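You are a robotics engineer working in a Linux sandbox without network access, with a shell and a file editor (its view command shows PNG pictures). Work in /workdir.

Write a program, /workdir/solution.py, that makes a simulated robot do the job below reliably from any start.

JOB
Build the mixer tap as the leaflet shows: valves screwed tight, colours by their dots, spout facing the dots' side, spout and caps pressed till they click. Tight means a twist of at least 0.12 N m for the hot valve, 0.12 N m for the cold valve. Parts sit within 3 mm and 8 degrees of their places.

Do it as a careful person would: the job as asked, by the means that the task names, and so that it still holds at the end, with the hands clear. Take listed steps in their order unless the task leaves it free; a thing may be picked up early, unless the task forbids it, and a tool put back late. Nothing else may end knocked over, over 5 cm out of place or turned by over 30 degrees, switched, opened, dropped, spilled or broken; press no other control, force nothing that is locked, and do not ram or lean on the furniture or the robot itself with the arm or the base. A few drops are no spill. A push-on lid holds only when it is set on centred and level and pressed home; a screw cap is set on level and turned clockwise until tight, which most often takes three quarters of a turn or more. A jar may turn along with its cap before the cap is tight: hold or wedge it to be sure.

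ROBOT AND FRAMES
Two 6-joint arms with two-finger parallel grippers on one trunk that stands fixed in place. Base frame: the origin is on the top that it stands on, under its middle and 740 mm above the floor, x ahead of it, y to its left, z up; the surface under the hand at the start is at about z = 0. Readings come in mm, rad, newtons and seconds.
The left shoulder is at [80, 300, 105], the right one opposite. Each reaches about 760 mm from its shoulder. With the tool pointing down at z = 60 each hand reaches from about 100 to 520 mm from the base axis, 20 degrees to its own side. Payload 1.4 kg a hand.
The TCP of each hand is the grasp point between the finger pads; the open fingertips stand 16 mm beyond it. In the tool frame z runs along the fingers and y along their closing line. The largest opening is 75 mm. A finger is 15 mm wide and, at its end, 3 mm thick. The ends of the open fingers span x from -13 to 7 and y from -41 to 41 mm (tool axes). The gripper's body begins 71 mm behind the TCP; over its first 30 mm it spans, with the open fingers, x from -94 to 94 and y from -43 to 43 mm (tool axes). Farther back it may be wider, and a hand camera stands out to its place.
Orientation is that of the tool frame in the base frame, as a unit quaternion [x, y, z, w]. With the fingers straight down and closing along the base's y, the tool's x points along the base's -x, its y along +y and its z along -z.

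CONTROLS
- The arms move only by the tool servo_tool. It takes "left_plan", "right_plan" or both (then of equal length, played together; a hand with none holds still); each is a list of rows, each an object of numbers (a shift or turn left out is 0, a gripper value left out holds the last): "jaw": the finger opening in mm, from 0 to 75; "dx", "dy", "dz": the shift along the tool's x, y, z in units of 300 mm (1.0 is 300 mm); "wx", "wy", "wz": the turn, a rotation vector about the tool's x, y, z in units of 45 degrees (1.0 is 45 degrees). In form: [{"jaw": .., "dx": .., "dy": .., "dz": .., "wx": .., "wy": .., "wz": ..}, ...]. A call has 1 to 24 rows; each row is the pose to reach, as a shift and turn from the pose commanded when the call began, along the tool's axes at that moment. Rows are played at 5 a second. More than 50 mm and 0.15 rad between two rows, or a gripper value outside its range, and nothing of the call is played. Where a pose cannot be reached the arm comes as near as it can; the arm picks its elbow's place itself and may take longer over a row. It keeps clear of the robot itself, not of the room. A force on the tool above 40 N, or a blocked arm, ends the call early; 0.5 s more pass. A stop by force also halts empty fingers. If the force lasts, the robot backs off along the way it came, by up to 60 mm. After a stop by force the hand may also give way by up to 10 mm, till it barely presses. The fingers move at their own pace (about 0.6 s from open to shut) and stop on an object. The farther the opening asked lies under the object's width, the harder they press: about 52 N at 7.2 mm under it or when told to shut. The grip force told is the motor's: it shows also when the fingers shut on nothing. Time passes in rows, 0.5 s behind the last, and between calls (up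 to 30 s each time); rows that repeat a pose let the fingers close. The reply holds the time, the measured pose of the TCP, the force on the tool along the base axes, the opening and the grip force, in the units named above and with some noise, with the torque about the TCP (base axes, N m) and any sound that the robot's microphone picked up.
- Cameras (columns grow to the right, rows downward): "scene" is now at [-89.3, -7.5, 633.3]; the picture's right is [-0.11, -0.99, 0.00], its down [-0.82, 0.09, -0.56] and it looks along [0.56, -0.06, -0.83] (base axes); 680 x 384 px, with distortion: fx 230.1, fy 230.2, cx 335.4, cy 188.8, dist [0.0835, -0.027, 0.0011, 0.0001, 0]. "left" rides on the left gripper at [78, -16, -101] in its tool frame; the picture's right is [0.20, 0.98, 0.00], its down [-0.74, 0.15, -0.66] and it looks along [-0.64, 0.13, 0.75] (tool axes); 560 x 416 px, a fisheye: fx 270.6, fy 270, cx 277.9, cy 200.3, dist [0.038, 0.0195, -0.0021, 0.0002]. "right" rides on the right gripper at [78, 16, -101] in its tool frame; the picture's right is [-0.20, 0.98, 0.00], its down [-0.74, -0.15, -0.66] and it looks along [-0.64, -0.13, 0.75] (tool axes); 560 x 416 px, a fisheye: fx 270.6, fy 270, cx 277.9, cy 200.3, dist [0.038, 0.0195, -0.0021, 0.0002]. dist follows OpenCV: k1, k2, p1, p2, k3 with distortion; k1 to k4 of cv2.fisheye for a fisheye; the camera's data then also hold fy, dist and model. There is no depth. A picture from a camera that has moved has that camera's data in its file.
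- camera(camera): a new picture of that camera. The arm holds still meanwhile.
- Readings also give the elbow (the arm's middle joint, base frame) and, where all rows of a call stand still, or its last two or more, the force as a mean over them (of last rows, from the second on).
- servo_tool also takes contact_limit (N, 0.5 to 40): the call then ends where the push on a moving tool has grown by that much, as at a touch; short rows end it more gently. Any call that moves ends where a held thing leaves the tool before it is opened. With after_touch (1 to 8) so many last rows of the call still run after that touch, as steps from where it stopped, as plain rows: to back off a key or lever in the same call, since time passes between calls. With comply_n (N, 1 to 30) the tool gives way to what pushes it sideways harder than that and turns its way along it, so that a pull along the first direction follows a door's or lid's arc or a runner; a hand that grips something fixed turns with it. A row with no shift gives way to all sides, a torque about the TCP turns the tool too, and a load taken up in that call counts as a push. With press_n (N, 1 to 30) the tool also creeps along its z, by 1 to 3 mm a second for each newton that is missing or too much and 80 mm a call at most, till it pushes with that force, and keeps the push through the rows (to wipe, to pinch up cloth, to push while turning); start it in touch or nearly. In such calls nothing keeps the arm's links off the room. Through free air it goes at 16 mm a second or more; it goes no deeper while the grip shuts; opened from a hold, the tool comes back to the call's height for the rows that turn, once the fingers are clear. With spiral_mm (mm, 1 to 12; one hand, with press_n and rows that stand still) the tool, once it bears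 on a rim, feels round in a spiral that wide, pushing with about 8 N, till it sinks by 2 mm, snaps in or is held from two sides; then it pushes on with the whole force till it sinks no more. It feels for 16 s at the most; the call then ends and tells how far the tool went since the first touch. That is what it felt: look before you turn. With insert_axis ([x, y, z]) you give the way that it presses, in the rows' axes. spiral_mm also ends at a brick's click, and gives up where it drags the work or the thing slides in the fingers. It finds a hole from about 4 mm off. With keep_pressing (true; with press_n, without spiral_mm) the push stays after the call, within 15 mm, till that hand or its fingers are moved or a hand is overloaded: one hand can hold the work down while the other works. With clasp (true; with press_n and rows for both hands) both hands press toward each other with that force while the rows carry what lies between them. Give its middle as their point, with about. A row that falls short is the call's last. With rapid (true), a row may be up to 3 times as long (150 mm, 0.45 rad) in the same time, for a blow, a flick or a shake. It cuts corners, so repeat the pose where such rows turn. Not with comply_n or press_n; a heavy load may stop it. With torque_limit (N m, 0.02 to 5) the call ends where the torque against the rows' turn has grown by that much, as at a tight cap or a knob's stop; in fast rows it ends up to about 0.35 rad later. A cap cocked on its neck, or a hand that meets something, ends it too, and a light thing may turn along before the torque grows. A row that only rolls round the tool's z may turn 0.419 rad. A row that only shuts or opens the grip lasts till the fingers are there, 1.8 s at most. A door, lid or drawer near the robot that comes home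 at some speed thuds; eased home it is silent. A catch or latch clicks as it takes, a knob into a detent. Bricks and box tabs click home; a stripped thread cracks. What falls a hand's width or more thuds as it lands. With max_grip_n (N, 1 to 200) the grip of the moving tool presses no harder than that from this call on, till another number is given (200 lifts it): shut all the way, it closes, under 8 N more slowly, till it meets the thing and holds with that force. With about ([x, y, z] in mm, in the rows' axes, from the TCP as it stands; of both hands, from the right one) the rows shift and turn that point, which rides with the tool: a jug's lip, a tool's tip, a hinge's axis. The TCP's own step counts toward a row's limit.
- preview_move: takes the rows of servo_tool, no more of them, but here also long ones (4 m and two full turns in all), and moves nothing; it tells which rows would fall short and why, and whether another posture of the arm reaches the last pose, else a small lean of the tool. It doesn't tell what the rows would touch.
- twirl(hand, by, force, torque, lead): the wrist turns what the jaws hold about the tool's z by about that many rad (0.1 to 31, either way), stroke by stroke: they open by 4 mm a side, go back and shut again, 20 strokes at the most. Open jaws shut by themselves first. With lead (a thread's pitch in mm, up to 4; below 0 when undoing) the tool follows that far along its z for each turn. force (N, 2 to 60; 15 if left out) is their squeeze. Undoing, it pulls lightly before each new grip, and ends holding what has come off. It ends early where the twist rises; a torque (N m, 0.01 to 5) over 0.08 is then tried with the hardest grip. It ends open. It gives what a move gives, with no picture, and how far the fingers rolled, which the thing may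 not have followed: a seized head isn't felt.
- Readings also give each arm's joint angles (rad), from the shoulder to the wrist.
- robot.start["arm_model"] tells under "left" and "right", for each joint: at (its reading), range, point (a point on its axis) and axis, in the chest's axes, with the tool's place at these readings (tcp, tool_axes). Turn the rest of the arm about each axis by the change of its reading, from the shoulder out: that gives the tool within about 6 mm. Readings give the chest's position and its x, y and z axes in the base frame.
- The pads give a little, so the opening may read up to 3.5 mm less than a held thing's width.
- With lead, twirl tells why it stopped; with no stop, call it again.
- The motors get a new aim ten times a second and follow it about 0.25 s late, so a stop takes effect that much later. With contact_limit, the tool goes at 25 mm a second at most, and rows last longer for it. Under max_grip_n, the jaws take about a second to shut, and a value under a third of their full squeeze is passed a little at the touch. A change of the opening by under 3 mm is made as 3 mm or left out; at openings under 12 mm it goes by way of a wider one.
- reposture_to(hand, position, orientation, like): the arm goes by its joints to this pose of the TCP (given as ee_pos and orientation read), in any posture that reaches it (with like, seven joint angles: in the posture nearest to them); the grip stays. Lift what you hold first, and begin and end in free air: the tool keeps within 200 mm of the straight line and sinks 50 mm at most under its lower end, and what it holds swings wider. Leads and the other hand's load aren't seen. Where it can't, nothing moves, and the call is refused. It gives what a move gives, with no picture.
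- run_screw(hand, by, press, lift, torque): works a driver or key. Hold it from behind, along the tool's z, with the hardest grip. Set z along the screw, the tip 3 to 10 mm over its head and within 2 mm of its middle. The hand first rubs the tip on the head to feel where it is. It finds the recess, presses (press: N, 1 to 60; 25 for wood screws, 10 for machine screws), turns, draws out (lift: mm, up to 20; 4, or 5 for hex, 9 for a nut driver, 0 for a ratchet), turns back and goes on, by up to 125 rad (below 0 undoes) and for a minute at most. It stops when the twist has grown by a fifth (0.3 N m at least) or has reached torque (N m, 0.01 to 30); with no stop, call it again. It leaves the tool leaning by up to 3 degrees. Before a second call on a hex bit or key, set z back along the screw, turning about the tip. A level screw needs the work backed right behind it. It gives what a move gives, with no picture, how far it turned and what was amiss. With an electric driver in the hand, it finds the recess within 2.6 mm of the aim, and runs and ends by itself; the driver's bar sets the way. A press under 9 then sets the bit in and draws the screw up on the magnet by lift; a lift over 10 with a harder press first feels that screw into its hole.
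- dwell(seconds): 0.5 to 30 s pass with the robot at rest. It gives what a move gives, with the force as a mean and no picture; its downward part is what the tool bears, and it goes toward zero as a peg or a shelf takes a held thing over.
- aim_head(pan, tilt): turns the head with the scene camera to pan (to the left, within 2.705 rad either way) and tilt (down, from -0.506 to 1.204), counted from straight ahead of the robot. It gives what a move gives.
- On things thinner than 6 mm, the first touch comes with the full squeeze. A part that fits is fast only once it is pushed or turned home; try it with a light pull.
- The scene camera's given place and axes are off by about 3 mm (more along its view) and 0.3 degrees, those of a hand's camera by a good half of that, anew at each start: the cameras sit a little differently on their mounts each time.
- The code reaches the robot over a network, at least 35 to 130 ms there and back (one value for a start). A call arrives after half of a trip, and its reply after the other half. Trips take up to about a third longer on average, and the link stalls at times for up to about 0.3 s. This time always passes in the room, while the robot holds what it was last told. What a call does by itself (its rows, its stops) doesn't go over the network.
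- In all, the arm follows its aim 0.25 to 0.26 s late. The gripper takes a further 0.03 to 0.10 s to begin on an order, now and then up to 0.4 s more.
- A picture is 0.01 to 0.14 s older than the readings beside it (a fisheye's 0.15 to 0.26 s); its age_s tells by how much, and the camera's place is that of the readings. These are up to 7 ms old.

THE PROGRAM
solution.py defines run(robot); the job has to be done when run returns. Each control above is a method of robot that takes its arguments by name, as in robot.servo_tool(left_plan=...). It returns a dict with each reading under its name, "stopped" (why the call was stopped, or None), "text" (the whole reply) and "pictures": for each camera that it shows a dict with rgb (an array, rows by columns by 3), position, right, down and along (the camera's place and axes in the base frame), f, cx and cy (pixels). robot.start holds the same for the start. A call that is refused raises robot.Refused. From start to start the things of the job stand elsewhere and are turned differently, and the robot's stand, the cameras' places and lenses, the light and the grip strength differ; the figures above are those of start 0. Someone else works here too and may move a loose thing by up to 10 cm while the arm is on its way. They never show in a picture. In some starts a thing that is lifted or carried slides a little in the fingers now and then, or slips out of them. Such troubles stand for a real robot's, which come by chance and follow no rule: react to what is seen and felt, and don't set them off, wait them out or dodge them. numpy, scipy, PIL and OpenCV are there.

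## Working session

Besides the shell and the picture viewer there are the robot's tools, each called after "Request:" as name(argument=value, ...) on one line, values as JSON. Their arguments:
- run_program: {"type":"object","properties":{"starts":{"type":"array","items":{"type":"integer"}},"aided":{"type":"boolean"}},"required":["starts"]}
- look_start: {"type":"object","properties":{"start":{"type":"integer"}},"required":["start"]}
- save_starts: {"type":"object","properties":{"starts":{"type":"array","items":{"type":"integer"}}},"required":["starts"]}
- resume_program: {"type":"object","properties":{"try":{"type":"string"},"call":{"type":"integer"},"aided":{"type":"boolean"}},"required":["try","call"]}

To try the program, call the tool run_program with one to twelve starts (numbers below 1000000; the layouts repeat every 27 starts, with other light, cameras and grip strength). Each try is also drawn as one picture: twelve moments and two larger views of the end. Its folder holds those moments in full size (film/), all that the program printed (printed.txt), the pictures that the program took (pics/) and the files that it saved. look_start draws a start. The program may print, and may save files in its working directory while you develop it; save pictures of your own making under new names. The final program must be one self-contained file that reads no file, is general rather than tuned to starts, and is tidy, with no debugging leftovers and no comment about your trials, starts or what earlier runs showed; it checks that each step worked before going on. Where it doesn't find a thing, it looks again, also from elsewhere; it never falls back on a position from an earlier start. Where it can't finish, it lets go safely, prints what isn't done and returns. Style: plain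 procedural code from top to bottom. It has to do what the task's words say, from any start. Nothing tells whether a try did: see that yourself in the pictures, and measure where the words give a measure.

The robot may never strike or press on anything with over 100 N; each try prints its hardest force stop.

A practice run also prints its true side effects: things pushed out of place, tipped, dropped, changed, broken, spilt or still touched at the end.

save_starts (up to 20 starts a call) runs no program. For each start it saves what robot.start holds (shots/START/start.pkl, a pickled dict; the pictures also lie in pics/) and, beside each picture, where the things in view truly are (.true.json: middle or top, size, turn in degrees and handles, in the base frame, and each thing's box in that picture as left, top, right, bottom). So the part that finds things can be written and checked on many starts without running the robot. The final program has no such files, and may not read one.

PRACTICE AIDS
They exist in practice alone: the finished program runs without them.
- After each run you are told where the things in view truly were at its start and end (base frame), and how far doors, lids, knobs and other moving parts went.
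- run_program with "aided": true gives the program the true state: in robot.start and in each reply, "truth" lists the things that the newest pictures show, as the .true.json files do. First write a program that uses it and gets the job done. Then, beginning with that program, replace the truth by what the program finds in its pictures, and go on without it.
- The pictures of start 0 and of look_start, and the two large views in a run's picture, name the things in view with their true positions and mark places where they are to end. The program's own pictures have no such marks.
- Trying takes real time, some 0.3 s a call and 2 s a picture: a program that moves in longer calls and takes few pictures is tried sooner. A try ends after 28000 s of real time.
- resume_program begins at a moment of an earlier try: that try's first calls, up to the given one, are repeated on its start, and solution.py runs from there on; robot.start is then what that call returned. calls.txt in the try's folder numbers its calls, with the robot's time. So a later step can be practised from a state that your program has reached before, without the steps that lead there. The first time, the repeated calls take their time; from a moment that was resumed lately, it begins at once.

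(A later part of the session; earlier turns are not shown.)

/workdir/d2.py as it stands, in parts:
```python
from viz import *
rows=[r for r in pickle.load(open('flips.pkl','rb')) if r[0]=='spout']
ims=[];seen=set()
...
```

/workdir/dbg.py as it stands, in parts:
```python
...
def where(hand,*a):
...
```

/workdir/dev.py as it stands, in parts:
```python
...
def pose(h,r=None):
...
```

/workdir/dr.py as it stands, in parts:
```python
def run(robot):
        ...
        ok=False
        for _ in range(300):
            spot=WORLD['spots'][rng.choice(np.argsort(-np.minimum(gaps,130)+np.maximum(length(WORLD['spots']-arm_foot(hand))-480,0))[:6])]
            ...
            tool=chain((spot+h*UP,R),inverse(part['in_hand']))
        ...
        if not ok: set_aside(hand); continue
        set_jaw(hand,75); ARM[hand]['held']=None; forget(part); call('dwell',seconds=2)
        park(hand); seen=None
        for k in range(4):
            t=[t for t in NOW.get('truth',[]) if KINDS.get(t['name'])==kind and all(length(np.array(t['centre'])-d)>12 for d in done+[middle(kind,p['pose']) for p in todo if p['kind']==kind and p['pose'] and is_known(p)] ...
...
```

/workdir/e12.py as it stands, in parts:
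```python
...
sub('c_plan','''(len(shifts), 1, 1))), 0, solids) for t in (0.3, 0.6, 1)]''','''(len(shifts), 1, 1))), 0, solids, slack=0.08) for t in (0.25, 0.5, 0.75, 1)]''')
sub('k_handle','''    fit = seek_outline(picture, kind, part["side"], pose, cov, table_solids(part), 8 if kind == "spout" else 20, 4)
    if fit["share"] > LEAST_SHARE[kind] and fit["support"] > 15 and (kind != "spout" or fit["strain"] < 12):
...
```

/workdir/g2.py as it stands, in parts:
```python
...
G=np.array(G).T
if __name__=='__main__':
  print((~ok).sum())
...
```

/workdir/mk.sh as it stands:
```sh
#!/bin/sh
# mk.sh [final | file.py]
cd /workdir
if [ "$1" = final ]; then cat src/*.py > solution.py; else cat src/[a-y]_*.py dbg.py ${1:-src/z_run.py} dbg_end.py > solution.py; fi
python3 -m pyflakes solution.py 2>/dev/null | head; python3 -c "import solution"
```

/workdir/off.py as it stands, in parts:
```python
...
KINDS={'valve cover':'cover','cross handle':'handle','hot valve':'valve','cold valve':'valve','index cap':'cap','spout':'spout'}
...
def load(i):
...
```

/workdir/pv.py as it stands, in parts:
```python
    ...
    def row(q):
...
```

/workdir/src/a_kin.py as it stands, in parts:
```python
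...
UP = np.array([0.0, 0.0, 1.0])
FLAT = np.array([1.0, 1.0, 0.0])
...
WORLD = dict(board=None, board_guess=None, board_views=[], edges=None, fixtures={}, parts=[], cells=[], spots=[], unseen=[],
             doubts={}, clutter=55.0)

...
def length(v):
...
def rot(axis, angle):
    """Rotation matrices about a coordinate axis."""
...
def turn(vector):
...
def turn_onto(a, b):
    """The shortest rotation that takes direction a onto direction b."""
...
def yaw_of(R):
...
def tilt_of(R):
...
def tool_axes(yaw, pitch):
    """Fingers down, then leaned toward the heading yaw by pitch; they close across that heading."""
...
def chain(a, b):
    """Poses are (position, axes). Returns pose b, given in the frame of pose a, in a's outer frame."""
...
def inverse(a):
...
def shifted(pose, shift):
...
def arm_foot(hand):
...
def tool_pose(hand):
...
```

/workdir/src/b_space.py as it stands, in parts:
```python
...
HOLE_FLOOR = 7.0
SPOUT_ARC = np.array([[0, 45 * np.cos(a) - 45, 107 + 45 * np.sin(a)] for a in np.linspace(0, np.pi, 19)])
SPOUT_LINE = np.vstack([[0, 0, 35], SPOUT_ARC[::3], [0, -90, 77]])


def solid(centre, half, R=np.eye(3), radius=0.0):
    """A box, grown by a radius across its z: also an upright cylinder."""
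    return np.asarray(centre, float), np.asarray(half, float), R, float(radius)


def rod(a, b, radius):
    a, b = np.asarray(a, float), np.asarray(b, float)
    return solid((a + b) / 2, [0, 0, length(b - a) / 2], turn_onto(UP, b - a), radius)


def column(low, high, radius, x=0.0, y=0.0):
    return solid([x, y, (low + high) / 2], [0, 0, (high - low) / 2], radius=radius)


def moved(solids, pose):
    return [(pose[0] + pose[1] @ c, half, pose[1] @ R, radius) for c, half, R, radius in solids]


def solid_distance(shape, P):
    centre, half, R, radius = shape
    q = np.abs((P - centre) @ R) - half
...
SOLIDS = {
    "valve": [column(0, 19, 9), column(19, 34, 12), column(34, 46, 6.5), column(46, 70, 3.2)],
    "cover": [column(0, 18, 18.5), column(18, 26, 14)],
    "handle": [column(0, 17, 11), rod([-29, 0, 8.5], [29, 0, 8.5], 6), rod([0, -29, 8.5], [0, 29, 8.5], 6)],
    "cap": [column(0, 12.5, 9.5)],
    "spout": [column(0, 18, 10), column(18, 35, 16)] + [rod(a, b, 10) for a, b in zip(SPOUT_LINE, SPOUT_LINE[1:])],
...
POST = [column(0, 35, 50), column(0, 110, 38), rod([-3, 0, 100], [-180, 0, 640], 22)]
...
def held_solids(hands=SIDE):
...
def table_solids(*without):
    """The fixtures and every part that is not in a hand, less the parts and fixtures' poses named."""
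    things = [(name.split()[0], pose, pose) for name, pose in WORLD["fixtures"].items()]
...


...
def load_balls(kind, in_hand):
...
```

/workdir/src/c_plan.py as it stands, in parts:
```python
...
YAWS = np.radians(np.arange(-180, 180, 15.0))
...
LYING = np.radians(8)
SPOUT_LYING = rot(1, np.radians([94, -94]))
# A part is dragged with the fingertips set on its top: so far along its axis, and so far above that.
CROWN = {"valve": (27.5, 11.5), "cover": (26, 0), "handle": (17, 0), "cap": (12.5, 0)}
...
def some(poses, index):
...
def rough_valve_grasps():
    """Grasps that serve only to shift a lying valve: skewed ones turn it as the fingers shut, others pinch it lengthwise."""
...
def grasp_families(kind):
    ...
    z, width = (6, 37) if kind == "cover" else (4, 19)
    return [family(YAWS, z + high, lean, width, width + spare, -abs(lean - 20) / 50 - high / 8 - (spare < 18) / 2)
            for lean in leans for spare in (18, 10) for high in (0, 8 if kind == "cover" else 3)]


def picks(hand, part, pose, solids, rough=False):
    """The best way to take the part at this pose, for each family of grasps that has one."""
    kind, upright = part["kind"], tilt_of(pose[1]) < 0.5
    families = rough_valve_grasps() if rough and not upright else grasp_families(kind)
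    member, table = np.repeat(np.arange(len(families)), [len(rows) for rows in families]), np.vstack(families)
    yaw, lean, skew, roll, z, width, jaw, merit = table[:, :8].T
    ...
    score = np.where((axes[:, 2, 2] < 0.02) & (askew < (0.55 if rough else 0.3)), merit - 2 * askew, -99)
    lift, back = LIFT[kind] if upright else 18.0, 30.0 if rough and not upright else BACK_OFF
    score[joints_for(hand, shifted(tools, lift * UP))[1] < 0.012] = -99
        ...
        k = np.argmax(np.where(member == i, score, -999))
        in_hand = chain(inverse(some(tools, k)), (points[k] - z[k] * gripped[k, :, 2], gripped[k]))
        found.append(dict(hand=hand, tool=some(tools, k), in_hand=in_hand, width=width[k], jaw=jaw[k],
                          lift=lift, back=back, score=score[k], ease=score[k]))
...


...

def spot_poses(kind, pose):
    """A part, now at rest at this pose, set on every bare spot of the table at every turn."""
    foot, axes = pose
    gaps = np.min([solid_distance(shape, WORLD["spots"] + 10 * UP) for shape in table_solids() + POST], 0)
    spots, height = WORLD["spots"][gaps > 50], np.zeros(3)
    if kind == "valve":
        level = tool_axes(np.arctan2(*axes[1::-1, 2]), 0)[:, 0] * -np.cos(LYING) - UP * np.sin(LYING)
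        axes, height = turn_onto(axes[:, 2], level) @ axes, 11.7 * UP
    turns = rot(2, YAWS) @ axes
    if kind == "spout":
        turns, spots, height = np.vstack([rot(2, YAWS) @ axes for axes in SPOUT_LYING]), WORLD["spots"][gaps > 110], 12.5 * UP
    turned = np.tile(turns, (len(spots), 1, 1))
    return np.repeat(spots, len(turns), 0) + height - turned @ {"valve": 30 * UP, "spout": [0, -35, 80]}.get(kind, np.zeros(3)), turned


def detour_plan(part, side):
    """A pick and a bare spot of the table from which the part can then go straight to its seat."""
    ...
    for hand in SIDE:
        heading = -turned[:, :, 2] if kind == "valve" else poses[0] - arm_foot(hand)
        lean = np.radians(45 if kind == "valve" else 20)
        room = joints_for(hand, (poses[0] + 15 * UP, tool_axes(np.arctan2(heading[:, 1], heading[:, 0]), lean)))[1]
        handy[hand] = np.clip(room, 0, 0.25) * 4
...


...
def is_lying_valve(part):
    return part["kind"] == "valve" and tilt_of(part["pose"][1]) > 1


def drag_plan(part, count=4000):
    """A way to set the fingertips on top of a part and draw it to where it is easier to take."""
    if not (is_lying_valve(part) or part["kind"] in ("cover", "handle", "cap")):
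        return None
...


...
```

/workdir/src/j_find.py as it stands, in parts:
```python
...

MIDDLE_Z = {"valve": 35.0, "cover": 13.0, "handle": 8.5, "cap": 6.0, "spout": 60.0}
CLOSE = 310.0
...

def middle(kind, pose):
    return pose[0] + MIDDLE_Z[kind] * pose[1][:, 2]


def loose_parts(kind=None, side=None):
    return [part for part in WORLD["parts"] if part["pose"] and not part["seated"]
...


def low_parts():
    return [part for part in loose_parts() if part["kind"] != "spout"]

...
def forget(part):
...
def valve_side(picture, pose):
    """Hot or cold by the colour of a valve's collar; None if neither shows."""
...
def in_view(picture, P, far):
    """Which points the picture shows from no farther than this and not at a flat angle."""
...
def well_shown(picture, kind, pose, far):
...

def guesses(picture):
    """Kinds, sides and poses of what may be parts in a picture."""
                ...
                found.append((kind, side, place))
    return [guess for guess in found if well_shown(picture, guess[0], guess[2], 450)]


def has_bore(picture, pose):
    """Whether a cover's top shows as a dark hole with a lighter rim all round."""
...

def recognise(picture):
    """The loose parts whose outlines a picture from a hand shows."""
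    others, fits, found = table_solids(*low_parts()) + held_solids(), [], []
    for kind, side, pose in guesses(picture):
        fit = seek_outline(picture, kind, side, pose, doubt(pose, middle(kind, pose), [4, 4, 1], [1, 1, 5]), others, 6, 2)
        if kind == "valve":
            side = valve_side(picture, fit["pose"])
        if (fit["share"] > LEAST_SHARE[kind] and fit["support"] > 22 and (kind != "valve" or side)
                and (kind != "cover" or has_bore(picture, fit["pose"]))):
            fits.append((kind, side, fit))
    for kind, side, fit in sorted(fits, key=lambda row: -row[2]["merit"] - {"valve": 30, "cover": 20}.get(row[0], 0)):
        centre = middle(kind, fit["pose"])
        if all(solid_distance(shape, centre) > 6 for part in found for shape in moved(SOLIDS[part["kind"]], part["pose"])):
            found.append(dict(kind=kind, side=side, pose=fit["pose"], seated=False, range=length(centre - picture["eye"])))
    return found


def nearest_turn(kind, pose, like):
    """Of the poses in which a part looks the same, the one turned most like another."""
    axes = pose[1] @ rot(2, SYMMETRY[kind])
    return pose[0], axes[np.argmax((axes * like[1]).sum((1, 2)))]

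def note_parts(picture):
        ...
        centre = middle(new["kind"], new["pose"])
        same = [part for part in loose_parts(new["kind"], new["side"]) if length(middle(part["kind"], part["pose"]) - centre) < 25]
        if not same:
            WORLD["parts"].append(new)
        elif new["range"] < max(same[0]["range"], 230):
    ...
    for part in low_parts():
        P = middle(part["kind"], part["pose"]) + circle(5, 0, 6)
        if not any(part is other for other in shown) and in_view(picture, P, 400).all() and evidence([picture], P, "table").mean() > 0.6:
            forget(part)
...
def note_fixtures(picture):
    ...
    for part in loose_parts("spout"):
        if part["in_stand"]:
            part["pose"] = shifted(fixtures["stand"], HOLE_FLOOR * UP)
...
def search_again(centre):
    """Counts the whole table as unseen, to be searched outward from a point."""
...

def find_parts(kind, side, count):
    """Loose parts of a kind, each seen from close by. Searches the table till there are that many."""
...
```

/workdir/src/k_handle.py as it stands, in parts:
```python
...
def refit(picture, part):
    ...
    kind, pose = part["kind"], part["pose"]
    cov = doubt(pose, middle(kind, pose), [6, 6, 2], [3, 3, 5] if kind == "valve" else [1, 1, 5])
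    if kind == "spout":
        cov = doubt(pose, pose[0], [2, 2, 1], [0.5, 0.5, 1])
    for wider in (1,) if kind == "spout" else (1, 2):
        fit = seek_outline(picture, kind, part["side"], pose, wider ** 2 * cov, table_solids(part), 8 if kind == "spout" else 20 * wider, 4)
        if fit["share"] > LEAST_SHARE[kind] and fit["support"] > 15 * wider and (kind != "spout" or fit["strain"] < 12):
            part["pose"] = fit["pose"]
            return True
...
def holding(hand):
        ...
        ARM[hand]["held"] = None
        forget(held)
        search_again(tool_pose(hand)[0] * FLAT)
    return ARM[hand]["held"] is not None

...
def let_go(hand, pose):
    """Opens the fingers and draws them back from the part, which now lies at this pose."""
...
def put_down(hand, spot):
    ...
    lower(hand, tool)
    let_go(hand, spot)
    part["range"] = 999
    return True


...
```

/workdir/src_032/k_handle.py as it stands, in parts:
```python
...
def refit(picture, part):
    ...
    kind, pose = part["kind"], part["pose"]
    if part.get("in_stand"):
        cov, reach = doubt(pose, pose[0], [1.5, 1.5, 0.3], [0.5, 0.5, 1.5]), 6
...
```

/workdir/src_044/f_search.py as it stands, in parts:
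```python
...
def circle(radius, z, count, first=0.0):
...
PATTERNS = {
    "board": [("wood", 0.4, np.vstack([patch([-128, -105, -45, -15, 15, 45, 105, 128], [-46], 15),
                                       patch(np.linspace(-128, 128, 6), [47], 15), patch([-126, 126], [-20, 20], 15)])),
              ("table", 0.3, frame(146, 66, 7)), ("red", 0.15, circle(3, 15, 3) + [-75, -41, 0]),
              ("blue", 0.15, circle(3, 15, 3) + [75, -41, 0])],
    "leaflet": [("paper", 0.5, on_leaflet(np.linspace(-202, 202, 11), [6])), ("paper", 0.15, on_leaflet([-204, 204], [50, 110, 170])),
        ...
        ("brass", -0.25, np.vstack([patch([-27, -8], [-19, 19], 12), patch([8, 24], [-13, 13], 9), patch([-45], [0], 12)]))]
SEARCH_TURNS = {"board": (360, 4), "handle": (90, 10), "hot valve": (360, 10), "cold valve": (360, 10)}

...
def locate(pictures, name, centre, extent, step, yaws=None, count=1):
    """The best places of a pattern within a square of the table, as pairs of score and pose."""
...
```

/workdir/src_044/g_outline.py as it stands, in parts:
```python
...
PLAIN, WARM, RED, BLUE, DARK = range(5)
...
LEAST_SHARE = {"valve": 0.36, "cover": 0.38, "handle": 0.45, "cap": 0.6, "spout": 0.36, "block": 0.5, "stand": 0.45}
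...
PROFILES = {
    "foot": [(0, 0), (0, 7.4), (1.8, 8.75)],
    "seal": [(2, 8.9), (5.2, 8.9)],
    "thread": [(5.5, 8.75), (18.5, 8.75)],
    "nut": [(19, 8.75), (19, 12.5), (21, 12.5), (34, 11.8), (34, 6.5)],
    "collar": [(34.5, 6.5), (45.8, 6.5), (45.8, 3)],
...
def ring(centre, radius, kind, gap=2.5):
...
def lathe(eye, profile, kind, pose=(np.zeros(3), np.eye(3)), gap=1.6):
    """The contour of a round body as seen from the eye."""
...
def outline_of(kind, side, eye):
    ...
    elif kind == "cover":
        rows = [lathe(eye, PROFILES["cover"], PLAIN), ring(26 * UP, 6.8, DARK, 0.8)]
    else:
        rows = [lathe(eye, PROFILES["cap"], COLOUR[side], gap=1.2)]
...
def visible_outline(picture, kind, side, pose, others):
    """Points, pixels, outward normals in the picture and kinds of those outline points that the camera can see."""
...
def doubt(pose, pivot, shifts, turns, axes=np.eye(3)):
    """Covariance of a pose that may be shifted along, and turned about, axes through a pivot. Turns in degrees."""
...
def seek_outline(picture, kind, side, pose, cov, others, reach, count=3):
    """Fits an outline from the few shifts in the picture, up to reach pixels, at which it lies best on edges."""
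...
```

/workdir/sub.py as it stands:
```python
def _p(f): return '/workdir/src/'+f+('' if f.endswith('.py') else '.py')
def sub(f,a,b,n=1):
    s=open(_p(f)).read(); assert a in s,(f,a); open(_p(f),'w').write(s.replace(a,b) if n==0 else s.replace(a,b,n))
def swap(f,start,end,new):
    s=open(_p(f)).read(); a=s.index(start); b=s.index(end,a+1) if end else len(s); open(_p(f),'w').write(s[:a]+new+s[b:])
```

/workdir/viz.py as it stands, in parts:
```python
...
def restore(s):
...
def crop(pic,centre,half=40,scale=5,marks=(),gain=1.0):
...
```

View /workdir/v/a.png

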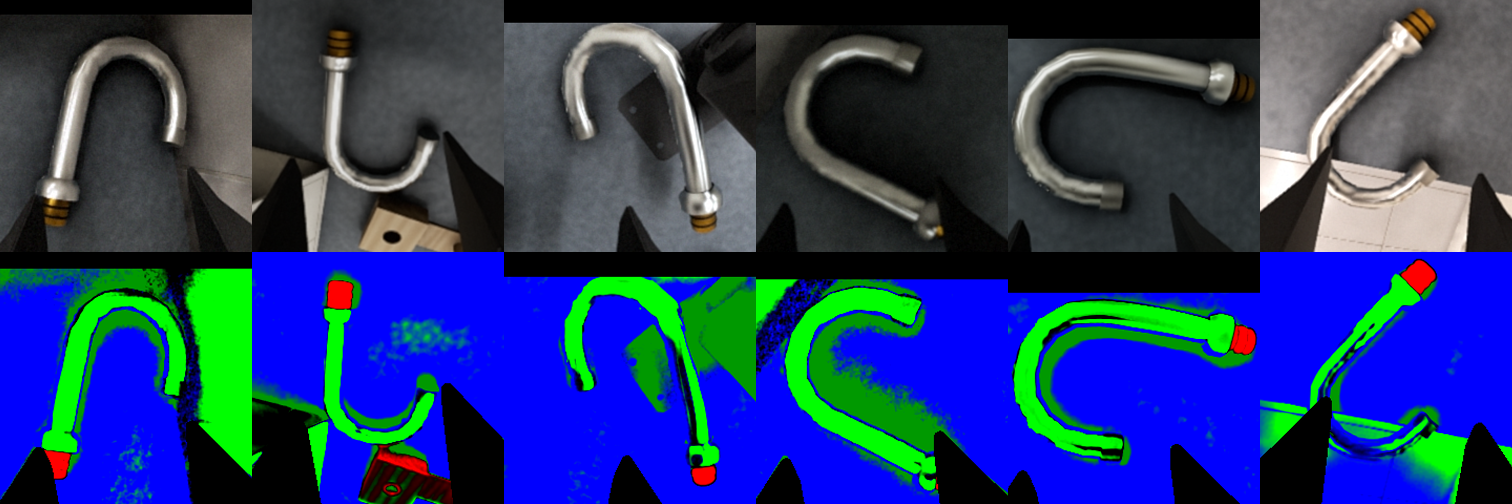

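```bash
cd /workdir; cat > e13.py <<'F'
from sub import *
sub('a_kin','doubts={}, clutter=55.0)','doubts={}, fallen=set(), clutter=55.0)')
sub('b_space','''SPOUT_LINE = np.vstack([[0, 0, 35], SPOUT_ARC[::3], [0, -90, 77]])
''','''SPOUT_LINE = np.vstack([[0, 0, 35], SPOUT_ARC[::3], [0, -90, 77]])
MIDDLES = {"valve": 35 * UP, "cover": 13 * UP, "handle": 8.5 * UP, "cap": 6 * UP, "spout": np.array([0, -35, 80.0])}
# The height of a part's middle when it lies on its side, and its tilt then.
ON_SIDE = {"cover": (18.3, 90), "cap": (9.3, 90), "spout": (12.7, 93)}


def middle(kind, pose):
    return pose[0] + pose[1] @ MIDDLES[kind]


def with_middle(kind, point, axes):
    return point - axes @ MIDDLES[kind], axes


def on_side(kind, spot, yaw, way):
    """The pose of a part that has tipped over one way or the other on a spot of the table."""
    height, tilt = ON_SIDE[kind]
    return with_middle(kind, spot + height * UP, rot(2, yaw) @ rot(1, way * np.radians(tilt)))


def is_upright(pose):
    return tilt_of(pose[1]) < 0.5
''')
sub('c_plan','SPOUT_LYING = rot(1, np.radians([94, -94]))\n','')
sub('c_plan','''            for lean in leans for spare in (18, 10) for high''','''            for lean in (*leans, 130, 138) for spare in (18, 10) for high''')
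sub('c_plan','''-abs(lean - 20) / 50 - high / 8''','''-min(abs(lean - 20), 45) / 50 - high / 8''')
sub('c_plan','''    kind, upright = part["kind"], tilt_of(pose[1]) < 0.5
    families = rough_valve_grasps() if rough and not upright else grasp_families(kind)
''','''    kind, upright = part["kind"], is_upright(pose)
    rough = rough and kind == "valve" and not upright
    families = rough_valve_grasps() if rough else grasp_families(kind)
''')
sub('c_plan','30.0 if rough and not upright else','30.0 if rough else')
sub('c_plan','''        in_hand = chain(inverse(some(tools, k)), (points[k] - z[k] * gripped[k, :, 2], gripped[k]))
''','''        spin = rot(2, yaw[k] if kind in ("cover", "cap") else 0)
        in_hand = chain(inverse(some(tools, k)), (points[k] - z[k] * gripped[k, :, 2], gripped[k] @ spin))
''')
swap('c_plan','def spot_poses(','def detour_plan','''def spot_poses(kind, pose):
    """A part, now at rest at this pose, set on every bare spot of the table at every turn."""
    gaps = np.min([solid_distance(shape, WORLD["spots"] + 10 * UP) for shape in table_solids() + POST], 0)
    spots, axes = WORLD["spots"][gaps > (110 if kind == "spout" else 50)], pose[1]
    rests = [] if kind == "spout" else [(np.zeros(3), rot(2, yaw_of(axes)))]
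    if kind == "valve":
        level = tool_axes(np.arctan2(*axes[1::-1, 2]), 0)[:, 0] * -np.cos(LYING) - UP * np.sin(LYING)
        rests = [(11.7 * UP - 30 * level, turn_onto(axes[:, 2], level) @ axes)]
    elif kind == "spout" or kind in ON_SIDE and not is_upright(pose):
        rests += [on_side(kind, np.zeros(3), 0, way) for way in (-1, 1)]
    feet, turns = (np.concatenate(values) for values in zip(*[chain((0, rot(2, YAWS)), rest) for rest in rests]))
    return (spots[:, None] + feet).reshape(-1, 3), np.tile(turns, (len(spots), 1, 1))


''')
sub('c_plan','''        heading = -turned[:, :, 2] if kind == "valve" else poses[0] - arm_foot(hand)
        lean = np.radians(45 if kind == "valve" else 20)
''','''        lying = turned[:, 2, 2] < 0.5
        heading, lean = np.where(lying[:, None], -turned[:, :, 2], poses[0] - arm_foot(hand)), np.radians(20 + 25 * lying)
''')
sub('c_plan','''(is_lying_valve(part) or part["kind"] in ("cover", "handle", "cap")):''','''(is_lying_valve(part) or part["kind"] in ("cover", "handle", "cap") and is_upright(part["pose"])):''')
sub('c_plan','''and tilt_of(part["pose"][1]) > 1''','''and not is_upright(part["pose"])''')
sub('f_search','''SEARCH_TURNS = {"board": (360, 4), "handle": (90, 10), "hot valve": (360, 10), "cold valve": (360, 10)}''',
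'''PATTERNS["fallen cover"] = [("table", -0.6, np.vstack([circle(5, 18, 4), circle(12, 18, 8)])), ("metal", 0.15, circle(12, 18, 8)),
                            ("table", 0.25, circle(33, 15, 12))]
for name, way in (("left spout", -1), ("right spout", 1)):
    PATTERNS[name] = [(material, weight, chain(on_side("spout", 0, 0, way), (points, np.eye(3)))[0] * FLAT + 14 * UP) for material, weight, points in (
        ("paper", 0.5, np.vstack([SPOUT_ARC[::2], [(0, 0, z) for z in range(25, 100, 14)], SPOUT_LINE[-1] + 8 * UP])),
        ("brass", 0.25, np.array([(0, y, z) for y in (-5, 5) for z in (4, 13)])),
        ("paper", -0.25, np.array([(0, y, z) for y in (22, -22, -68, -112) for z in (50, 80, 110)] + [(0, -45, 130), (0, -45, 174)])))]
SEARCH_TURNS = {"board": (360, 4), "handle": (90, 10), "hot valve": (360, 10), "cold valve": (360, 10),
                "left spout": (360, 6), "right spout": (360, 6)}''')
sub('g_outline','''        rows = [lathe(eye, PROFILES["cover"], PLAIN), ring(26 * UP, 6.8, DARK, 0.8)]
''','''        rows = [lathe(eye, PROFILES["cover"], PLAIN)]
        rows += [ring(26 * UP, 6.8, DARK, 0.8)] if eye[2] > 26 else [ring(0 * UP, 14.2, PLAIN)] if eye[2] < 0 else []
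''')
swap('j_find','MIDDLE_Z =','CLOSE =','')
swap('j_find','def middle(','def loose_parts','')
sub('j_find','if part["kind"] != "spout"]','if not part.get("in_stand")]')
sub('j_find','if part["in_stand"]:','if part.get("in_stand"):')
sub('j_find','''    return [guess for guess in found if well_shown(picture, guess[0], guess[2], 450)]
''','''    found += [guess for kind in WORLD["fallen"] for guess in fallen_guesses(bare, centre, kind)]
    return [guess for guess in found if well_shown(picture, guess[0], guess[2], 450)]
''')
sub('j_find','''def guesses(picture):''','''def fallen_guesses(bare, centre, kind):
    """The ways in which a cover, a cap or the spout may have come to rest after a fall."""
    found = []
    if kind == "spout":
        foot, axes = shifted(WORLD["fixtures"]["stand"], HOLE_FLOOR * UP)
        found += [(kind, None, (foot, rot(2, angle) @ axes)) for angle in np.radians(np.arange(-40, 41, 10))]
        for name, way in (("left spout", -1), ("right spout", 1)):
            for score, place in locate([bare], name, centre, 300, 3, count=2):
                found += [(kind, None, on_side(kind, place[0], yaw_of(place[1]), way))] * (score > 0.15)
    for name, side in {"cover": [("fallen cover", None)], "cap": [("hot cap", "hot"), ("cold cap", "cold")]}.get(kind, []):
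        for score, (spot, _) in locate([bare], name, centre, 330, 2.5, count=3):
            poses = [with_middle(kind, spot + MIDDLES[kind], rot(1, np.pi))] + [on_side(kind, spot, yaw, 1) for yaw in YAWS[::2]]
            found += [(kind, side, pose) for pose in poses] * (score > 0.25)
    return found


def resting_doubt(kind, pose, across, high, tilt):
    """Covariance of a loose part's pose. The spout may lean on something, and a part on its side is turned at random."""
    if kind == "spout":
        return doubt(pose, middle(kind, pose), [across, across, 12], [10, 10, 5])
    return doubt(pose, middle(kind, pose), [across, across, high], [tilt, tilt, 5 if kind == "valve" or is_upright(pose) else 12])


def guesses(picture):''')
sub('j_find','''doubt(pose, middle(kind, pose), [4, 4, 1], [1, 1, 5]), others, 6, 2)''','''resting_doubt(kind, pose, 4, 1, 1), others, 6, 2)''')
sub('j_find','''(kind != "cover" or has_bore(picture, fit["pose"]))''','''(kind != "cover" or not is_upright(pose) or has_bore(picture, fit["pose"]))''')
sub('j_find','''{"valve": 30, "cover": 20}''','''{"spout": 200, "valve": 30, "cover": 20}''')
sub('k_handle','''    cov = doubt(pose, middle(kind, pose), [6, 6, 2], [3, 3, 5] if kind == "valve" else [1, 1, 5])
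    if kind == "spout":
        cov = doubt(pose, pose[0], [2, 2, 1], [0.5, 0.5, 1])
    for wider in (1,) if kind == "spout" else (1, 2):
        fit = seek_outline(picture, kind, part["side"], pose, wider ** 2 * cov, table_solids(part), 8 if kind == "spout" else 20 * wider, 4)
        if fit["share"] > LEAST_SHARE[kind] and fit["support"] > 15 * wider and (kind != "spout" or fit["strain"] < 12):
''','''    searches = [(resting_doubt(kind, pose, 6 * wider, 2 * wider, 3 if kind == "valve" else 1), 20 * wider) for wider in (1, 2)]
    if kind == "spout":
        searches = [(doubt(pose, pose[0], [2, 2, 1], [0.5, 0.5, 1]), 8) if part.get("in_stand") else (doubt(pose, middle(kind, pose), 4, 2), 20)]
    for cov, reach in searches:
        fit = seek_outline(picture, kind, part["side"], pose, cov, table_solids(part), reach, 4)
        if fit["share"] > LEAST_SHARE[kind] and fit["support"] > max(15, 0.75 * reach) and (kind != "spout" or fit["strain"] < 12):
''')
sub('k_handle','''        forget(held)
        search_again(tool_pose(hand)[0] * FLAT)
''','''        count_as_fallen(held, tool_pose(hand)[0])
''')
sub('l_mount','''            forget(part)
            search_again(part["pose"][0] * FLAT)
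''','''            count_as_fallen(part, part["pose"][0])
''')
sub('j_find','''def find_parts(''','''def count_as_fallen(part, point):
    """Has a part searched for outward from a point, and from now on in all the ways in which it may lie."""
    forget(part)
    WORLD["fallen"].add(part["kind"])
    search_again(point * FLAT)


def find_parts(''')
sub('k_handle','''    let_go(hand, spot)
''','''    let_go(hand, spot)
    if not is_upright(spot):
        WORLD["fallen"].add(part["kind"])
''')
F
python3 e13.py; ./mk.sh; cat > d3.py <<'F'
from viz import *
from multiprocessing import Pool
rows=pickle.load(open('flips.pkl','rb'))
def one(i):
    k,tilt,run,c,t,s=rows[i]
    pic=restore(s); WORLD['fallen']={k}; C=np.array(t['centre'],float)
    WORLD['fixtures'].pop('block 2',None)
    WORLD['parts']=[p for p in WORLD['parts'] if p['pose'] and length(middle(p['kind'],p['pose'])-C)>30]
    if in_view(pic,C+circle(8,5,6),450).mean()<0.6: return None
    t0=time.time(); F=recognise(pic); dt=time.time()-t0
    T=[(KINDS.get(u['name']),np.array(u['centre'],float),u) for u in s['now']['truth']]
    def cen(f): return f['pose'][0]+f['pose'][1]@[0,-44.5,80.5] if f['kind']=='spout' else middle(f['kind'],f['pose'])
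    hit=[f for f in F if length(cen(f)-C)<25]
    false=[(f['kind'],int(np.degrees(tilt_of(f['pose'][1])))) for f in F if not any(kk==f['kind'] and length(cen(f)-cc)<20 and abs(u['tilt']-np.degrees(tilt_of(f['pose'][1])))<25 for kk,cc,u in T)]
    return '%s%d %s:%d r%d %.0fs %s %s'%(k,tilt,run[9:],c,length(pic['eye']-C),dt,['%s e%.0f t%d y%d/%d'%(f['kind'],length(cen(f)-C),np.degrees(tilt_of(f['pose'][1])),np.degrees(np.arctan2(f['pose'][1][1,2],f['pose'][1][0,2])),t['yaw']) for f in hit],false or '')
if __name__=='__main__':
    idx=[i for i,r in enumerate(rows) if r[0] in sys.argv[1:]]
    with Pool(2) as P:
        for l in P.imap(one,idx):
            if l: print(l.replace("'",''))
F
python3 d3.py spout cap cover
```

```text
spout93 14:96 r296 1s [spout e9 t91 y16/-177] 
spout93 14:99 r224 2s [spout e6 t93 y15/-177, spout e23 t90 y12/-177] [(spout, 91), (spout, 90)]
spout93 14:102 r236 1s [spout e7 t91 y11/-177] 
spout93 14:105 r211 1s [spout e6 t91 y13/-177, spout e19 t83 y72/-177] [(spout, 86)]
cover180 14:129 r256 1s [cover e1 t179 y7/63] 
cover180 14:131 r174 3s [cover e2 t179 y-135/63] 
cover180 14:133 r200 3s [cover e4 t179 y-94/63] 
cover180 14:135 r235 1s [cover e1 t179 y117/63] 
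cover180 14:155 r301 3s [] [(cover, 89)]
spout93 15:108 r262 1s [spout e14 t92 y55/66] 
spout93 15:110 r187 1s [spout e5 t97 y55/66] 
spout93 15:113 r193 1s [spout e3 t96 y54/66] [(spout, 89)]
spout93 15:115 r203 1s [spout e10 t97 y54/66] [(spout, 85)]
cover90 15:140 r185 2s [] 
cover90 15:142 r158 2s [] 
cover90 15:144 r201 3s [] [(cover, 90)]
cover90 15:178 r173 2s [] 
cover90 15:180 r188 1s [] 
cover90 15:182 r209 3s [] 
cover90 15:208 r286 1s [] 
spout89 17:93 r202 1s [] [(spout, 97)]
spout89 17:95 r201 1s [] 
spout89 17:97 r219 1s [] [(spout, 92)]
spout89 17:99 r211 1s [] 
cover180 17:121 r235 2s [] [(cover, 89), (cover, 89)]
cover180 17:124 r166 3s [cover e2 t179 y112/-55] 
cover180 17:126 r162 2s [cover e5 t90 y-52/-55] [(cover, 90)]
cover180 17:128 r203 2s [cover e1 t179 y65/-55] 
cover180 17:152 r247 3s [] 
cover180 17:157 r316 2s [] 
cap90 17:272 r239 1s [] 
cap90 17:274 r221 1s [cap e2 t89 y-54/-144] 
cover180 17:276 r199 3s [] 
cap90 17:276 r206 1s [cap e2 t89 y-54/-144] 
cover180 17:278 r216 1s [] 
cap90 17:278 r219 1s [] 
spout93 5:177 r296 1s [] 
spout93 5:179 r196 1s [spout e10 t91 y-28/141] [(cover, 0)]
spout93 5:181 r178 1s [spout e4 t91 y-27/141] 
spout93 5:183 r215 1s [spout e9 t90 y-27/141] [(spout, 86)]
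cover180 5:208 r243 1s [cover e1 t179 y-177/-70] 
cover180 5:211 r188 2s [cover e2 t179 y145/-70] [(cover, 90), (cover, 90)]
cover180 5:213 r205 2s [cover e2 t179 y-109/-70] 
cover180 5:215 r215 2s [cover e2 t179 y171/-70] 
cover180 5:263 r292 2s [] [(cover, 89)]
cover180 5:265 r221 2s [] 
spout93 7:88 r258 1s [] 
spout93 7:90 r192 1s [spout e7 t93 y126/136] 
spout93 7:94 r218 2s [spout e11 t90 y126/136] [(spout, 94)]
spout93 7:97 r209 1s [spout e13 t86 y127/136, spout e20 t89 y174/136] 
spout93 9:139 r234 1s [spout e6 t95 y104/114] 
spout93 9:141 r167 1s [spout e7 t91 y108/114] 
spout93 9:143 r178 1s [spout e14 t89 y105/114] 
spout93 9:145 r219 1s [spout e3 t94 y104/114] 
```

```bash
cd /workdir; cat > d4.py <<'F'
from viz import *
rows=pickle.load(open('flips.pkl','rb')); ims=[]
for a in sys.argv[1:]:
    r,c=a.split(':')
    k,tilt,run,c,t,s=[x for x in rows if x[2].endswith('start'+r) and x[3]==int(c)][0]
    pic=restore(s); WORLD['fallen']={k}; C=np.array(t['centre'],float); WORLD['fixtures'].pop('block 2',None)
    WORLD['parts']=[p for p in WORLD['parts'] if p['pose'] and length(middle(p['kind'],p['pose'])-C)>30]
    G=[g for g in guesses(pic) if g[0]==k and length(middle(k,g[2])-C)<(60 if k=='spout' else 25)]; others=table_solids(*low_parts())
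    fits=sorted([seek_outline(pic,k,g[1],g[2],resting_doubt(k,g[2],4,1,1),others,6,2) for g in G],key=lambda f:-f['merit'])
    print(a,len(G),[(int(np.degrees(tilt_of(f['pose'][1]))),round(float(f['share']),2),int(f['support']),int(f['merit'])) for f in fits[:4]])
    marks=[(visible_outline(pic,k,G[0][1],fits[0]['pose'],others)[1],(0,255,0))] if fits else []
    ims.append(crop(pic,C,*((120,1.05) if k=='spout' else (50,2.52)),marks))
while len(ims)%6: ims.append(ims[0]*0)
cv2.imwrite('v/a.png',np.vstack([np.hstack(ims[k:k+6]) for k in range(0,len(ims),6)]))
F
python3 d4.py 15:140 15:142 15:144 15:180 17:126 17:121 17:272 17:278 17:93 17:97 5:177 7:88
```

```text
15:140 0 []
15:142 0 []
15:144 1 [(0, 0.24, 34, -16)]
15:180 0 []
17:126 14 [(90, 0.49, 40, 10), (89, 0.43, 50, 8), (89, 0.4, 57, 6), (89, 0.43, 31, 5)]
17:121 0 []
17:272 0 []
17:278 1 [(0, 0.32, 48, -4)]
17:93 1 [(97, 0.43, 96, 17)]
17:97 2 [(92, 0.47, 125, 32), (93, 0.16, 39, -48)]
5:177 0 []
7:88 0 []
```

View /workdir/v/a.png

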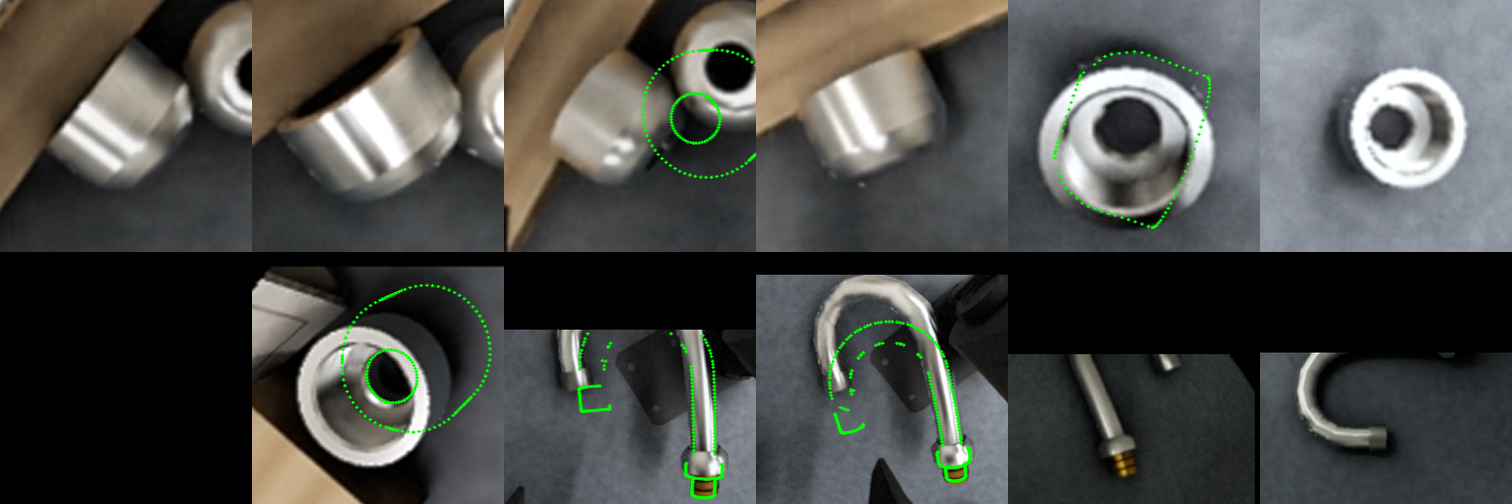

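```bash
cd /workdir; cat > e14.py <<'F'
from sub import *
swap('f_search','PATTERNS["fallen cover"]','for name, way in','''PATTERNS["fallen cover"] = [("paper", 0.6, np.vstack([circle(9, 26, 6), circle(15, 26, 10)])), ("paper", -0.4, circle(28, 22, 12))]
''')
swap('j_find','def fallen_guesses(','def guesses(','''def lowest_point(kind, pose):
    balls = load_balls(kind, pose)
    return min(balls[:, :3] - balls[:, 3:] * UP, key=lambda point: point[2])


def leaning_spouts(eye, flat):
    """Poses of a spout, propped up one way or another, that look from the eye much like this flat one."""
    riser, poses = flat[0] + 50 * flat[1][:, 2], []
    for roll in np.radians([-50, -32, -15, 0, 15, 32, 50]):
        for pitch in np.radians([-30, -15, 0, 15, 30]):
            axes = flat[1] @ rot(1, pitch) @ rot(2, roll)
            pose = riser - 50 * axes[:, 2], axes
            poses.append(shifted(pose, -(eye - riser) / (eye - riser)[2] * lowest_point("spout", pose)[2]))
    return poses


def fallen_guesses(bare, centre, kind):
    """The ways in which a cover, a cap or the spout may have come to rest after a fall."""
    found = []
    if kind == "spout":
        foot, axes = shifted(WORLD["fixtures"]["stand"], HOLE_FLOOR * UP)
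        found += [(kind, None, (foot, rot(2, angle) @ axes)) for angle in np.radians(np.arange(-40, 41, 10))]
        for name, way in (("left spout", -1), ("right spout", 1)):
            score, place = locate([bare], name, centre, 300, 3)[0]
            if score > 0.1:
                found += [(kind, None, pose) for pose in leaning_spouts(bare["eye"], on_side(kind, place[0], yaw_of(place[1]), way))]
    for name, side in {"cover": [("fallen cover", None)], "cap": [("hot cap", "hot"), ("cold cap", "cold")]}.get(kind, []):
        for score, (spot, _) in locate([bare], name, centre, 330, 2.5, count=4):
            poses = [with_middle(kind, spot + MIDDLES[kind], rot(1, np.pi))] + [on_side(kind, spot, yaw, 1) for yaw in YAWS[::2]]
            found += [(kind, side, pose) for pose in poses] * (score > 0.15)
    return found


def resting_doubt(kind, pose, across, high, tilt):
    """Covariance of the pose of a part at rest. A fallen one may be turned or propped up more than was guessed."""
    if kind == "spout" and not is_upright(pose):
        tilt = 8 if middle(kind, pose)[2] > 16 else tilt
        return doubt(pose, lowest_point(kind, pose), [across + 2, across + 2, high], [tilt, tilt, 5])
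    return doubt(pose, middle(kind, pose), [across, across, high], [tilt, tilt, 5 if kind == "valve" or is_upright(pose) else 12])


''')
swap('j_find','def recognise(','def nearest_turn','''def recognise(picture):
    """The loose parts whose outlines a picture from a hand shows."""
    others, fits, found = table_solids(*low_parts()) + held_solids(), [], []
    for kind, side, pose in guesses(picture):
        fallen = kind == "spout" or kind != "valve" and not is_upright(pose)
        fit = seek_outline(picture, kind, side, pose, resting_doubt(kind, pose, 4, 1, 1), others, 12 if fallen else 6, 2)
        if kind == "valve":
            side = valve_side(picture, fit["pose"])
        if (fit["share"] > max(LEAST_SHARE[kind], 0.5 * fallen) and fit["support"] > (70 if kind == "spout" else 22)
                and (kind != "valve" or side) and (kind != "cover" or fallen or has_bore(picture, fit["pose"]))):
            rank = fit["merit"] + {"spout": 200 - 0.5 * min(middle(kind, pose)[2], 30), "valve": 30, "cover": 20}.get(kind, 0)
            fits.append((rank - 5 * fallen, kind, side, fit["pose"]))
    for _, kind, side, pose in sorted(fits, key=lambda row: -row[0]):
        centre = middle(kind, pose)
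        if all(solid_distance(shape, centre) > 6 and not kind == part["kind"] == "spout"
               for part in found for shape in moved(SOLIDS[part["kind"]], part["pose"])):
            found.append(dict(kind=kind, side=side, pose=pose, seated=False, range=length(centre - picture["eye"])))
    return found


''')
sub('j_find','''        same = [part for part in loose_parts(new["kind"], new["side"]) if length(middle(part["kind"], part["pose"]) - centre) < 25]
''','''        same = [part for part in loose_parts(new["kind"], new["side"])
                if part["kind"] == "spout" or length(middle(part["kind"], part["pose"]) - centre) < 25]
''')
sub('j_find','''        P = middle(part["kind"], part["pose"]) + circle(5, 0, 6)
''','''        P = part["pose"][0] + MIDDLES[part["kind"]][2] * part["pose"][1][:, 2] + circle(5, 0, 6)
''')
sub('j_find','''    found += [guess for kind in WORLD["fallen"] for guess in fallen_guesses(bare, centre, kind)]
''','''    for kind in WORLD["fallen"] - {part["kind"] for part in WORLD["parts"] if part["kind"] == "spout" and not (part["pose"] and not part["seated"])}:
        found += fallen_guesses(bare, centre, kind)
''')
F
python3 e14.py; ./mk.sh; python3 d3.py spout cap cover | cut -c1-100
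```

```text
spout93 14:96 r296 10s [spout e7 t88 y17/-177] 
spout93 14:99 r224 7s [] 
spout93 14:102 r236 9s [] 
spout93 14:105 r211 8s [] 
cover180 14:129 r256 0s [cover e10 t0 y86/63] [(cover, 0)]
cover180 14:131 r174 1s [] 
cover180 14:133 r200 2s [cover e4 t179 y-89/63] 
cover180 14:135 r235 2s [cover e1 t179 y124/63] 
cover180 14:155 r301 0s [] 
spout93 15:108 r262 8s [] 
spout93 15:110 r187 7s [] 
spout93 15:113 r193 7s [] 
spout93 15:115 r203 9s [spout e8 t92 y55/66] 
cover90 15:140 r185 3s [] 
cover90 15:142 r158 3s [] 
cover90 15:144 r201 4s [] 
cover90 15:178 r173 1s [] 
cover90 15:180 r188 1s [] 
cover90 15:182 r209 3s [] 
cover90 15:208 r286 1s [] 
spout89 17:93 r202 3s [] 
spout89 17:95 r201 10s [] 
spout89 17:97 r219 5s [] 
spout89 17:99 r211 6s [] 
cover180 17:121 r235 1s [cover e3 t179 y-107/-55] [(cover, 90)]
cover180 17:124 r166 4s [cover e2 t179 y103/-55] 
cover180 17:126 r162 2s [cover e3 t179 y-143/-55] 
cover180 17:128 r203 3s [] 
cover180 17:152 r247 4s [] 
cover180 17:157 r316 1s [] 
cap90 17:272 r239 1s [] 
cap90 17:274 r221 1s [cap e2 t89 y-54/-144] 
cover180 17:276 r199 4s [] 
cap90 17:276 r206 1s [cap e2 t89 y-54/-144] 
cover180 17:278 r216 1s [cover e2 t179 y168/110] 
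cap90 17:278 r219 1s [] 
spout93 5:177 r296 2s [] 
spout93 5:179 r196 10s [] [(cover, 0)]
spout93 5:181 r178 8s [] 
spout93 5:183 r215 11s [] 
cover180 5:208 r243 2s [cover e1 t179 y-177/-70] 
cover180 5:211 r188 1s [cover e2 t179 y136/-70] 
cover180 5:213 r205 2s [cover e2 t179 y-117/-70] 
cover180 5:215 r215 2s [cover e2 t179 y167/-70] 
cover180 5:263 r292 3s [cover e3 t179 y-179/-70] [(cover, 89)]
cover180 5:265 r221 3s [] 
spout93 7:88 r258 2s [] 
spout93 7:90 r192 6s [] 
spout93 7:94 r218 11s [] [(spout, 89)]
spout93 7:97 r209 6s [spout e7 t90 y126/136] 
spout93 9:139 r234 9s [] 
spout93 9:141 r167 4s [] 
spout93 9:143 r178 4s [spout e6 t91 y104/114] 
spout93 9:145 r219 6s [spout e10 t95 y103/114] 
```

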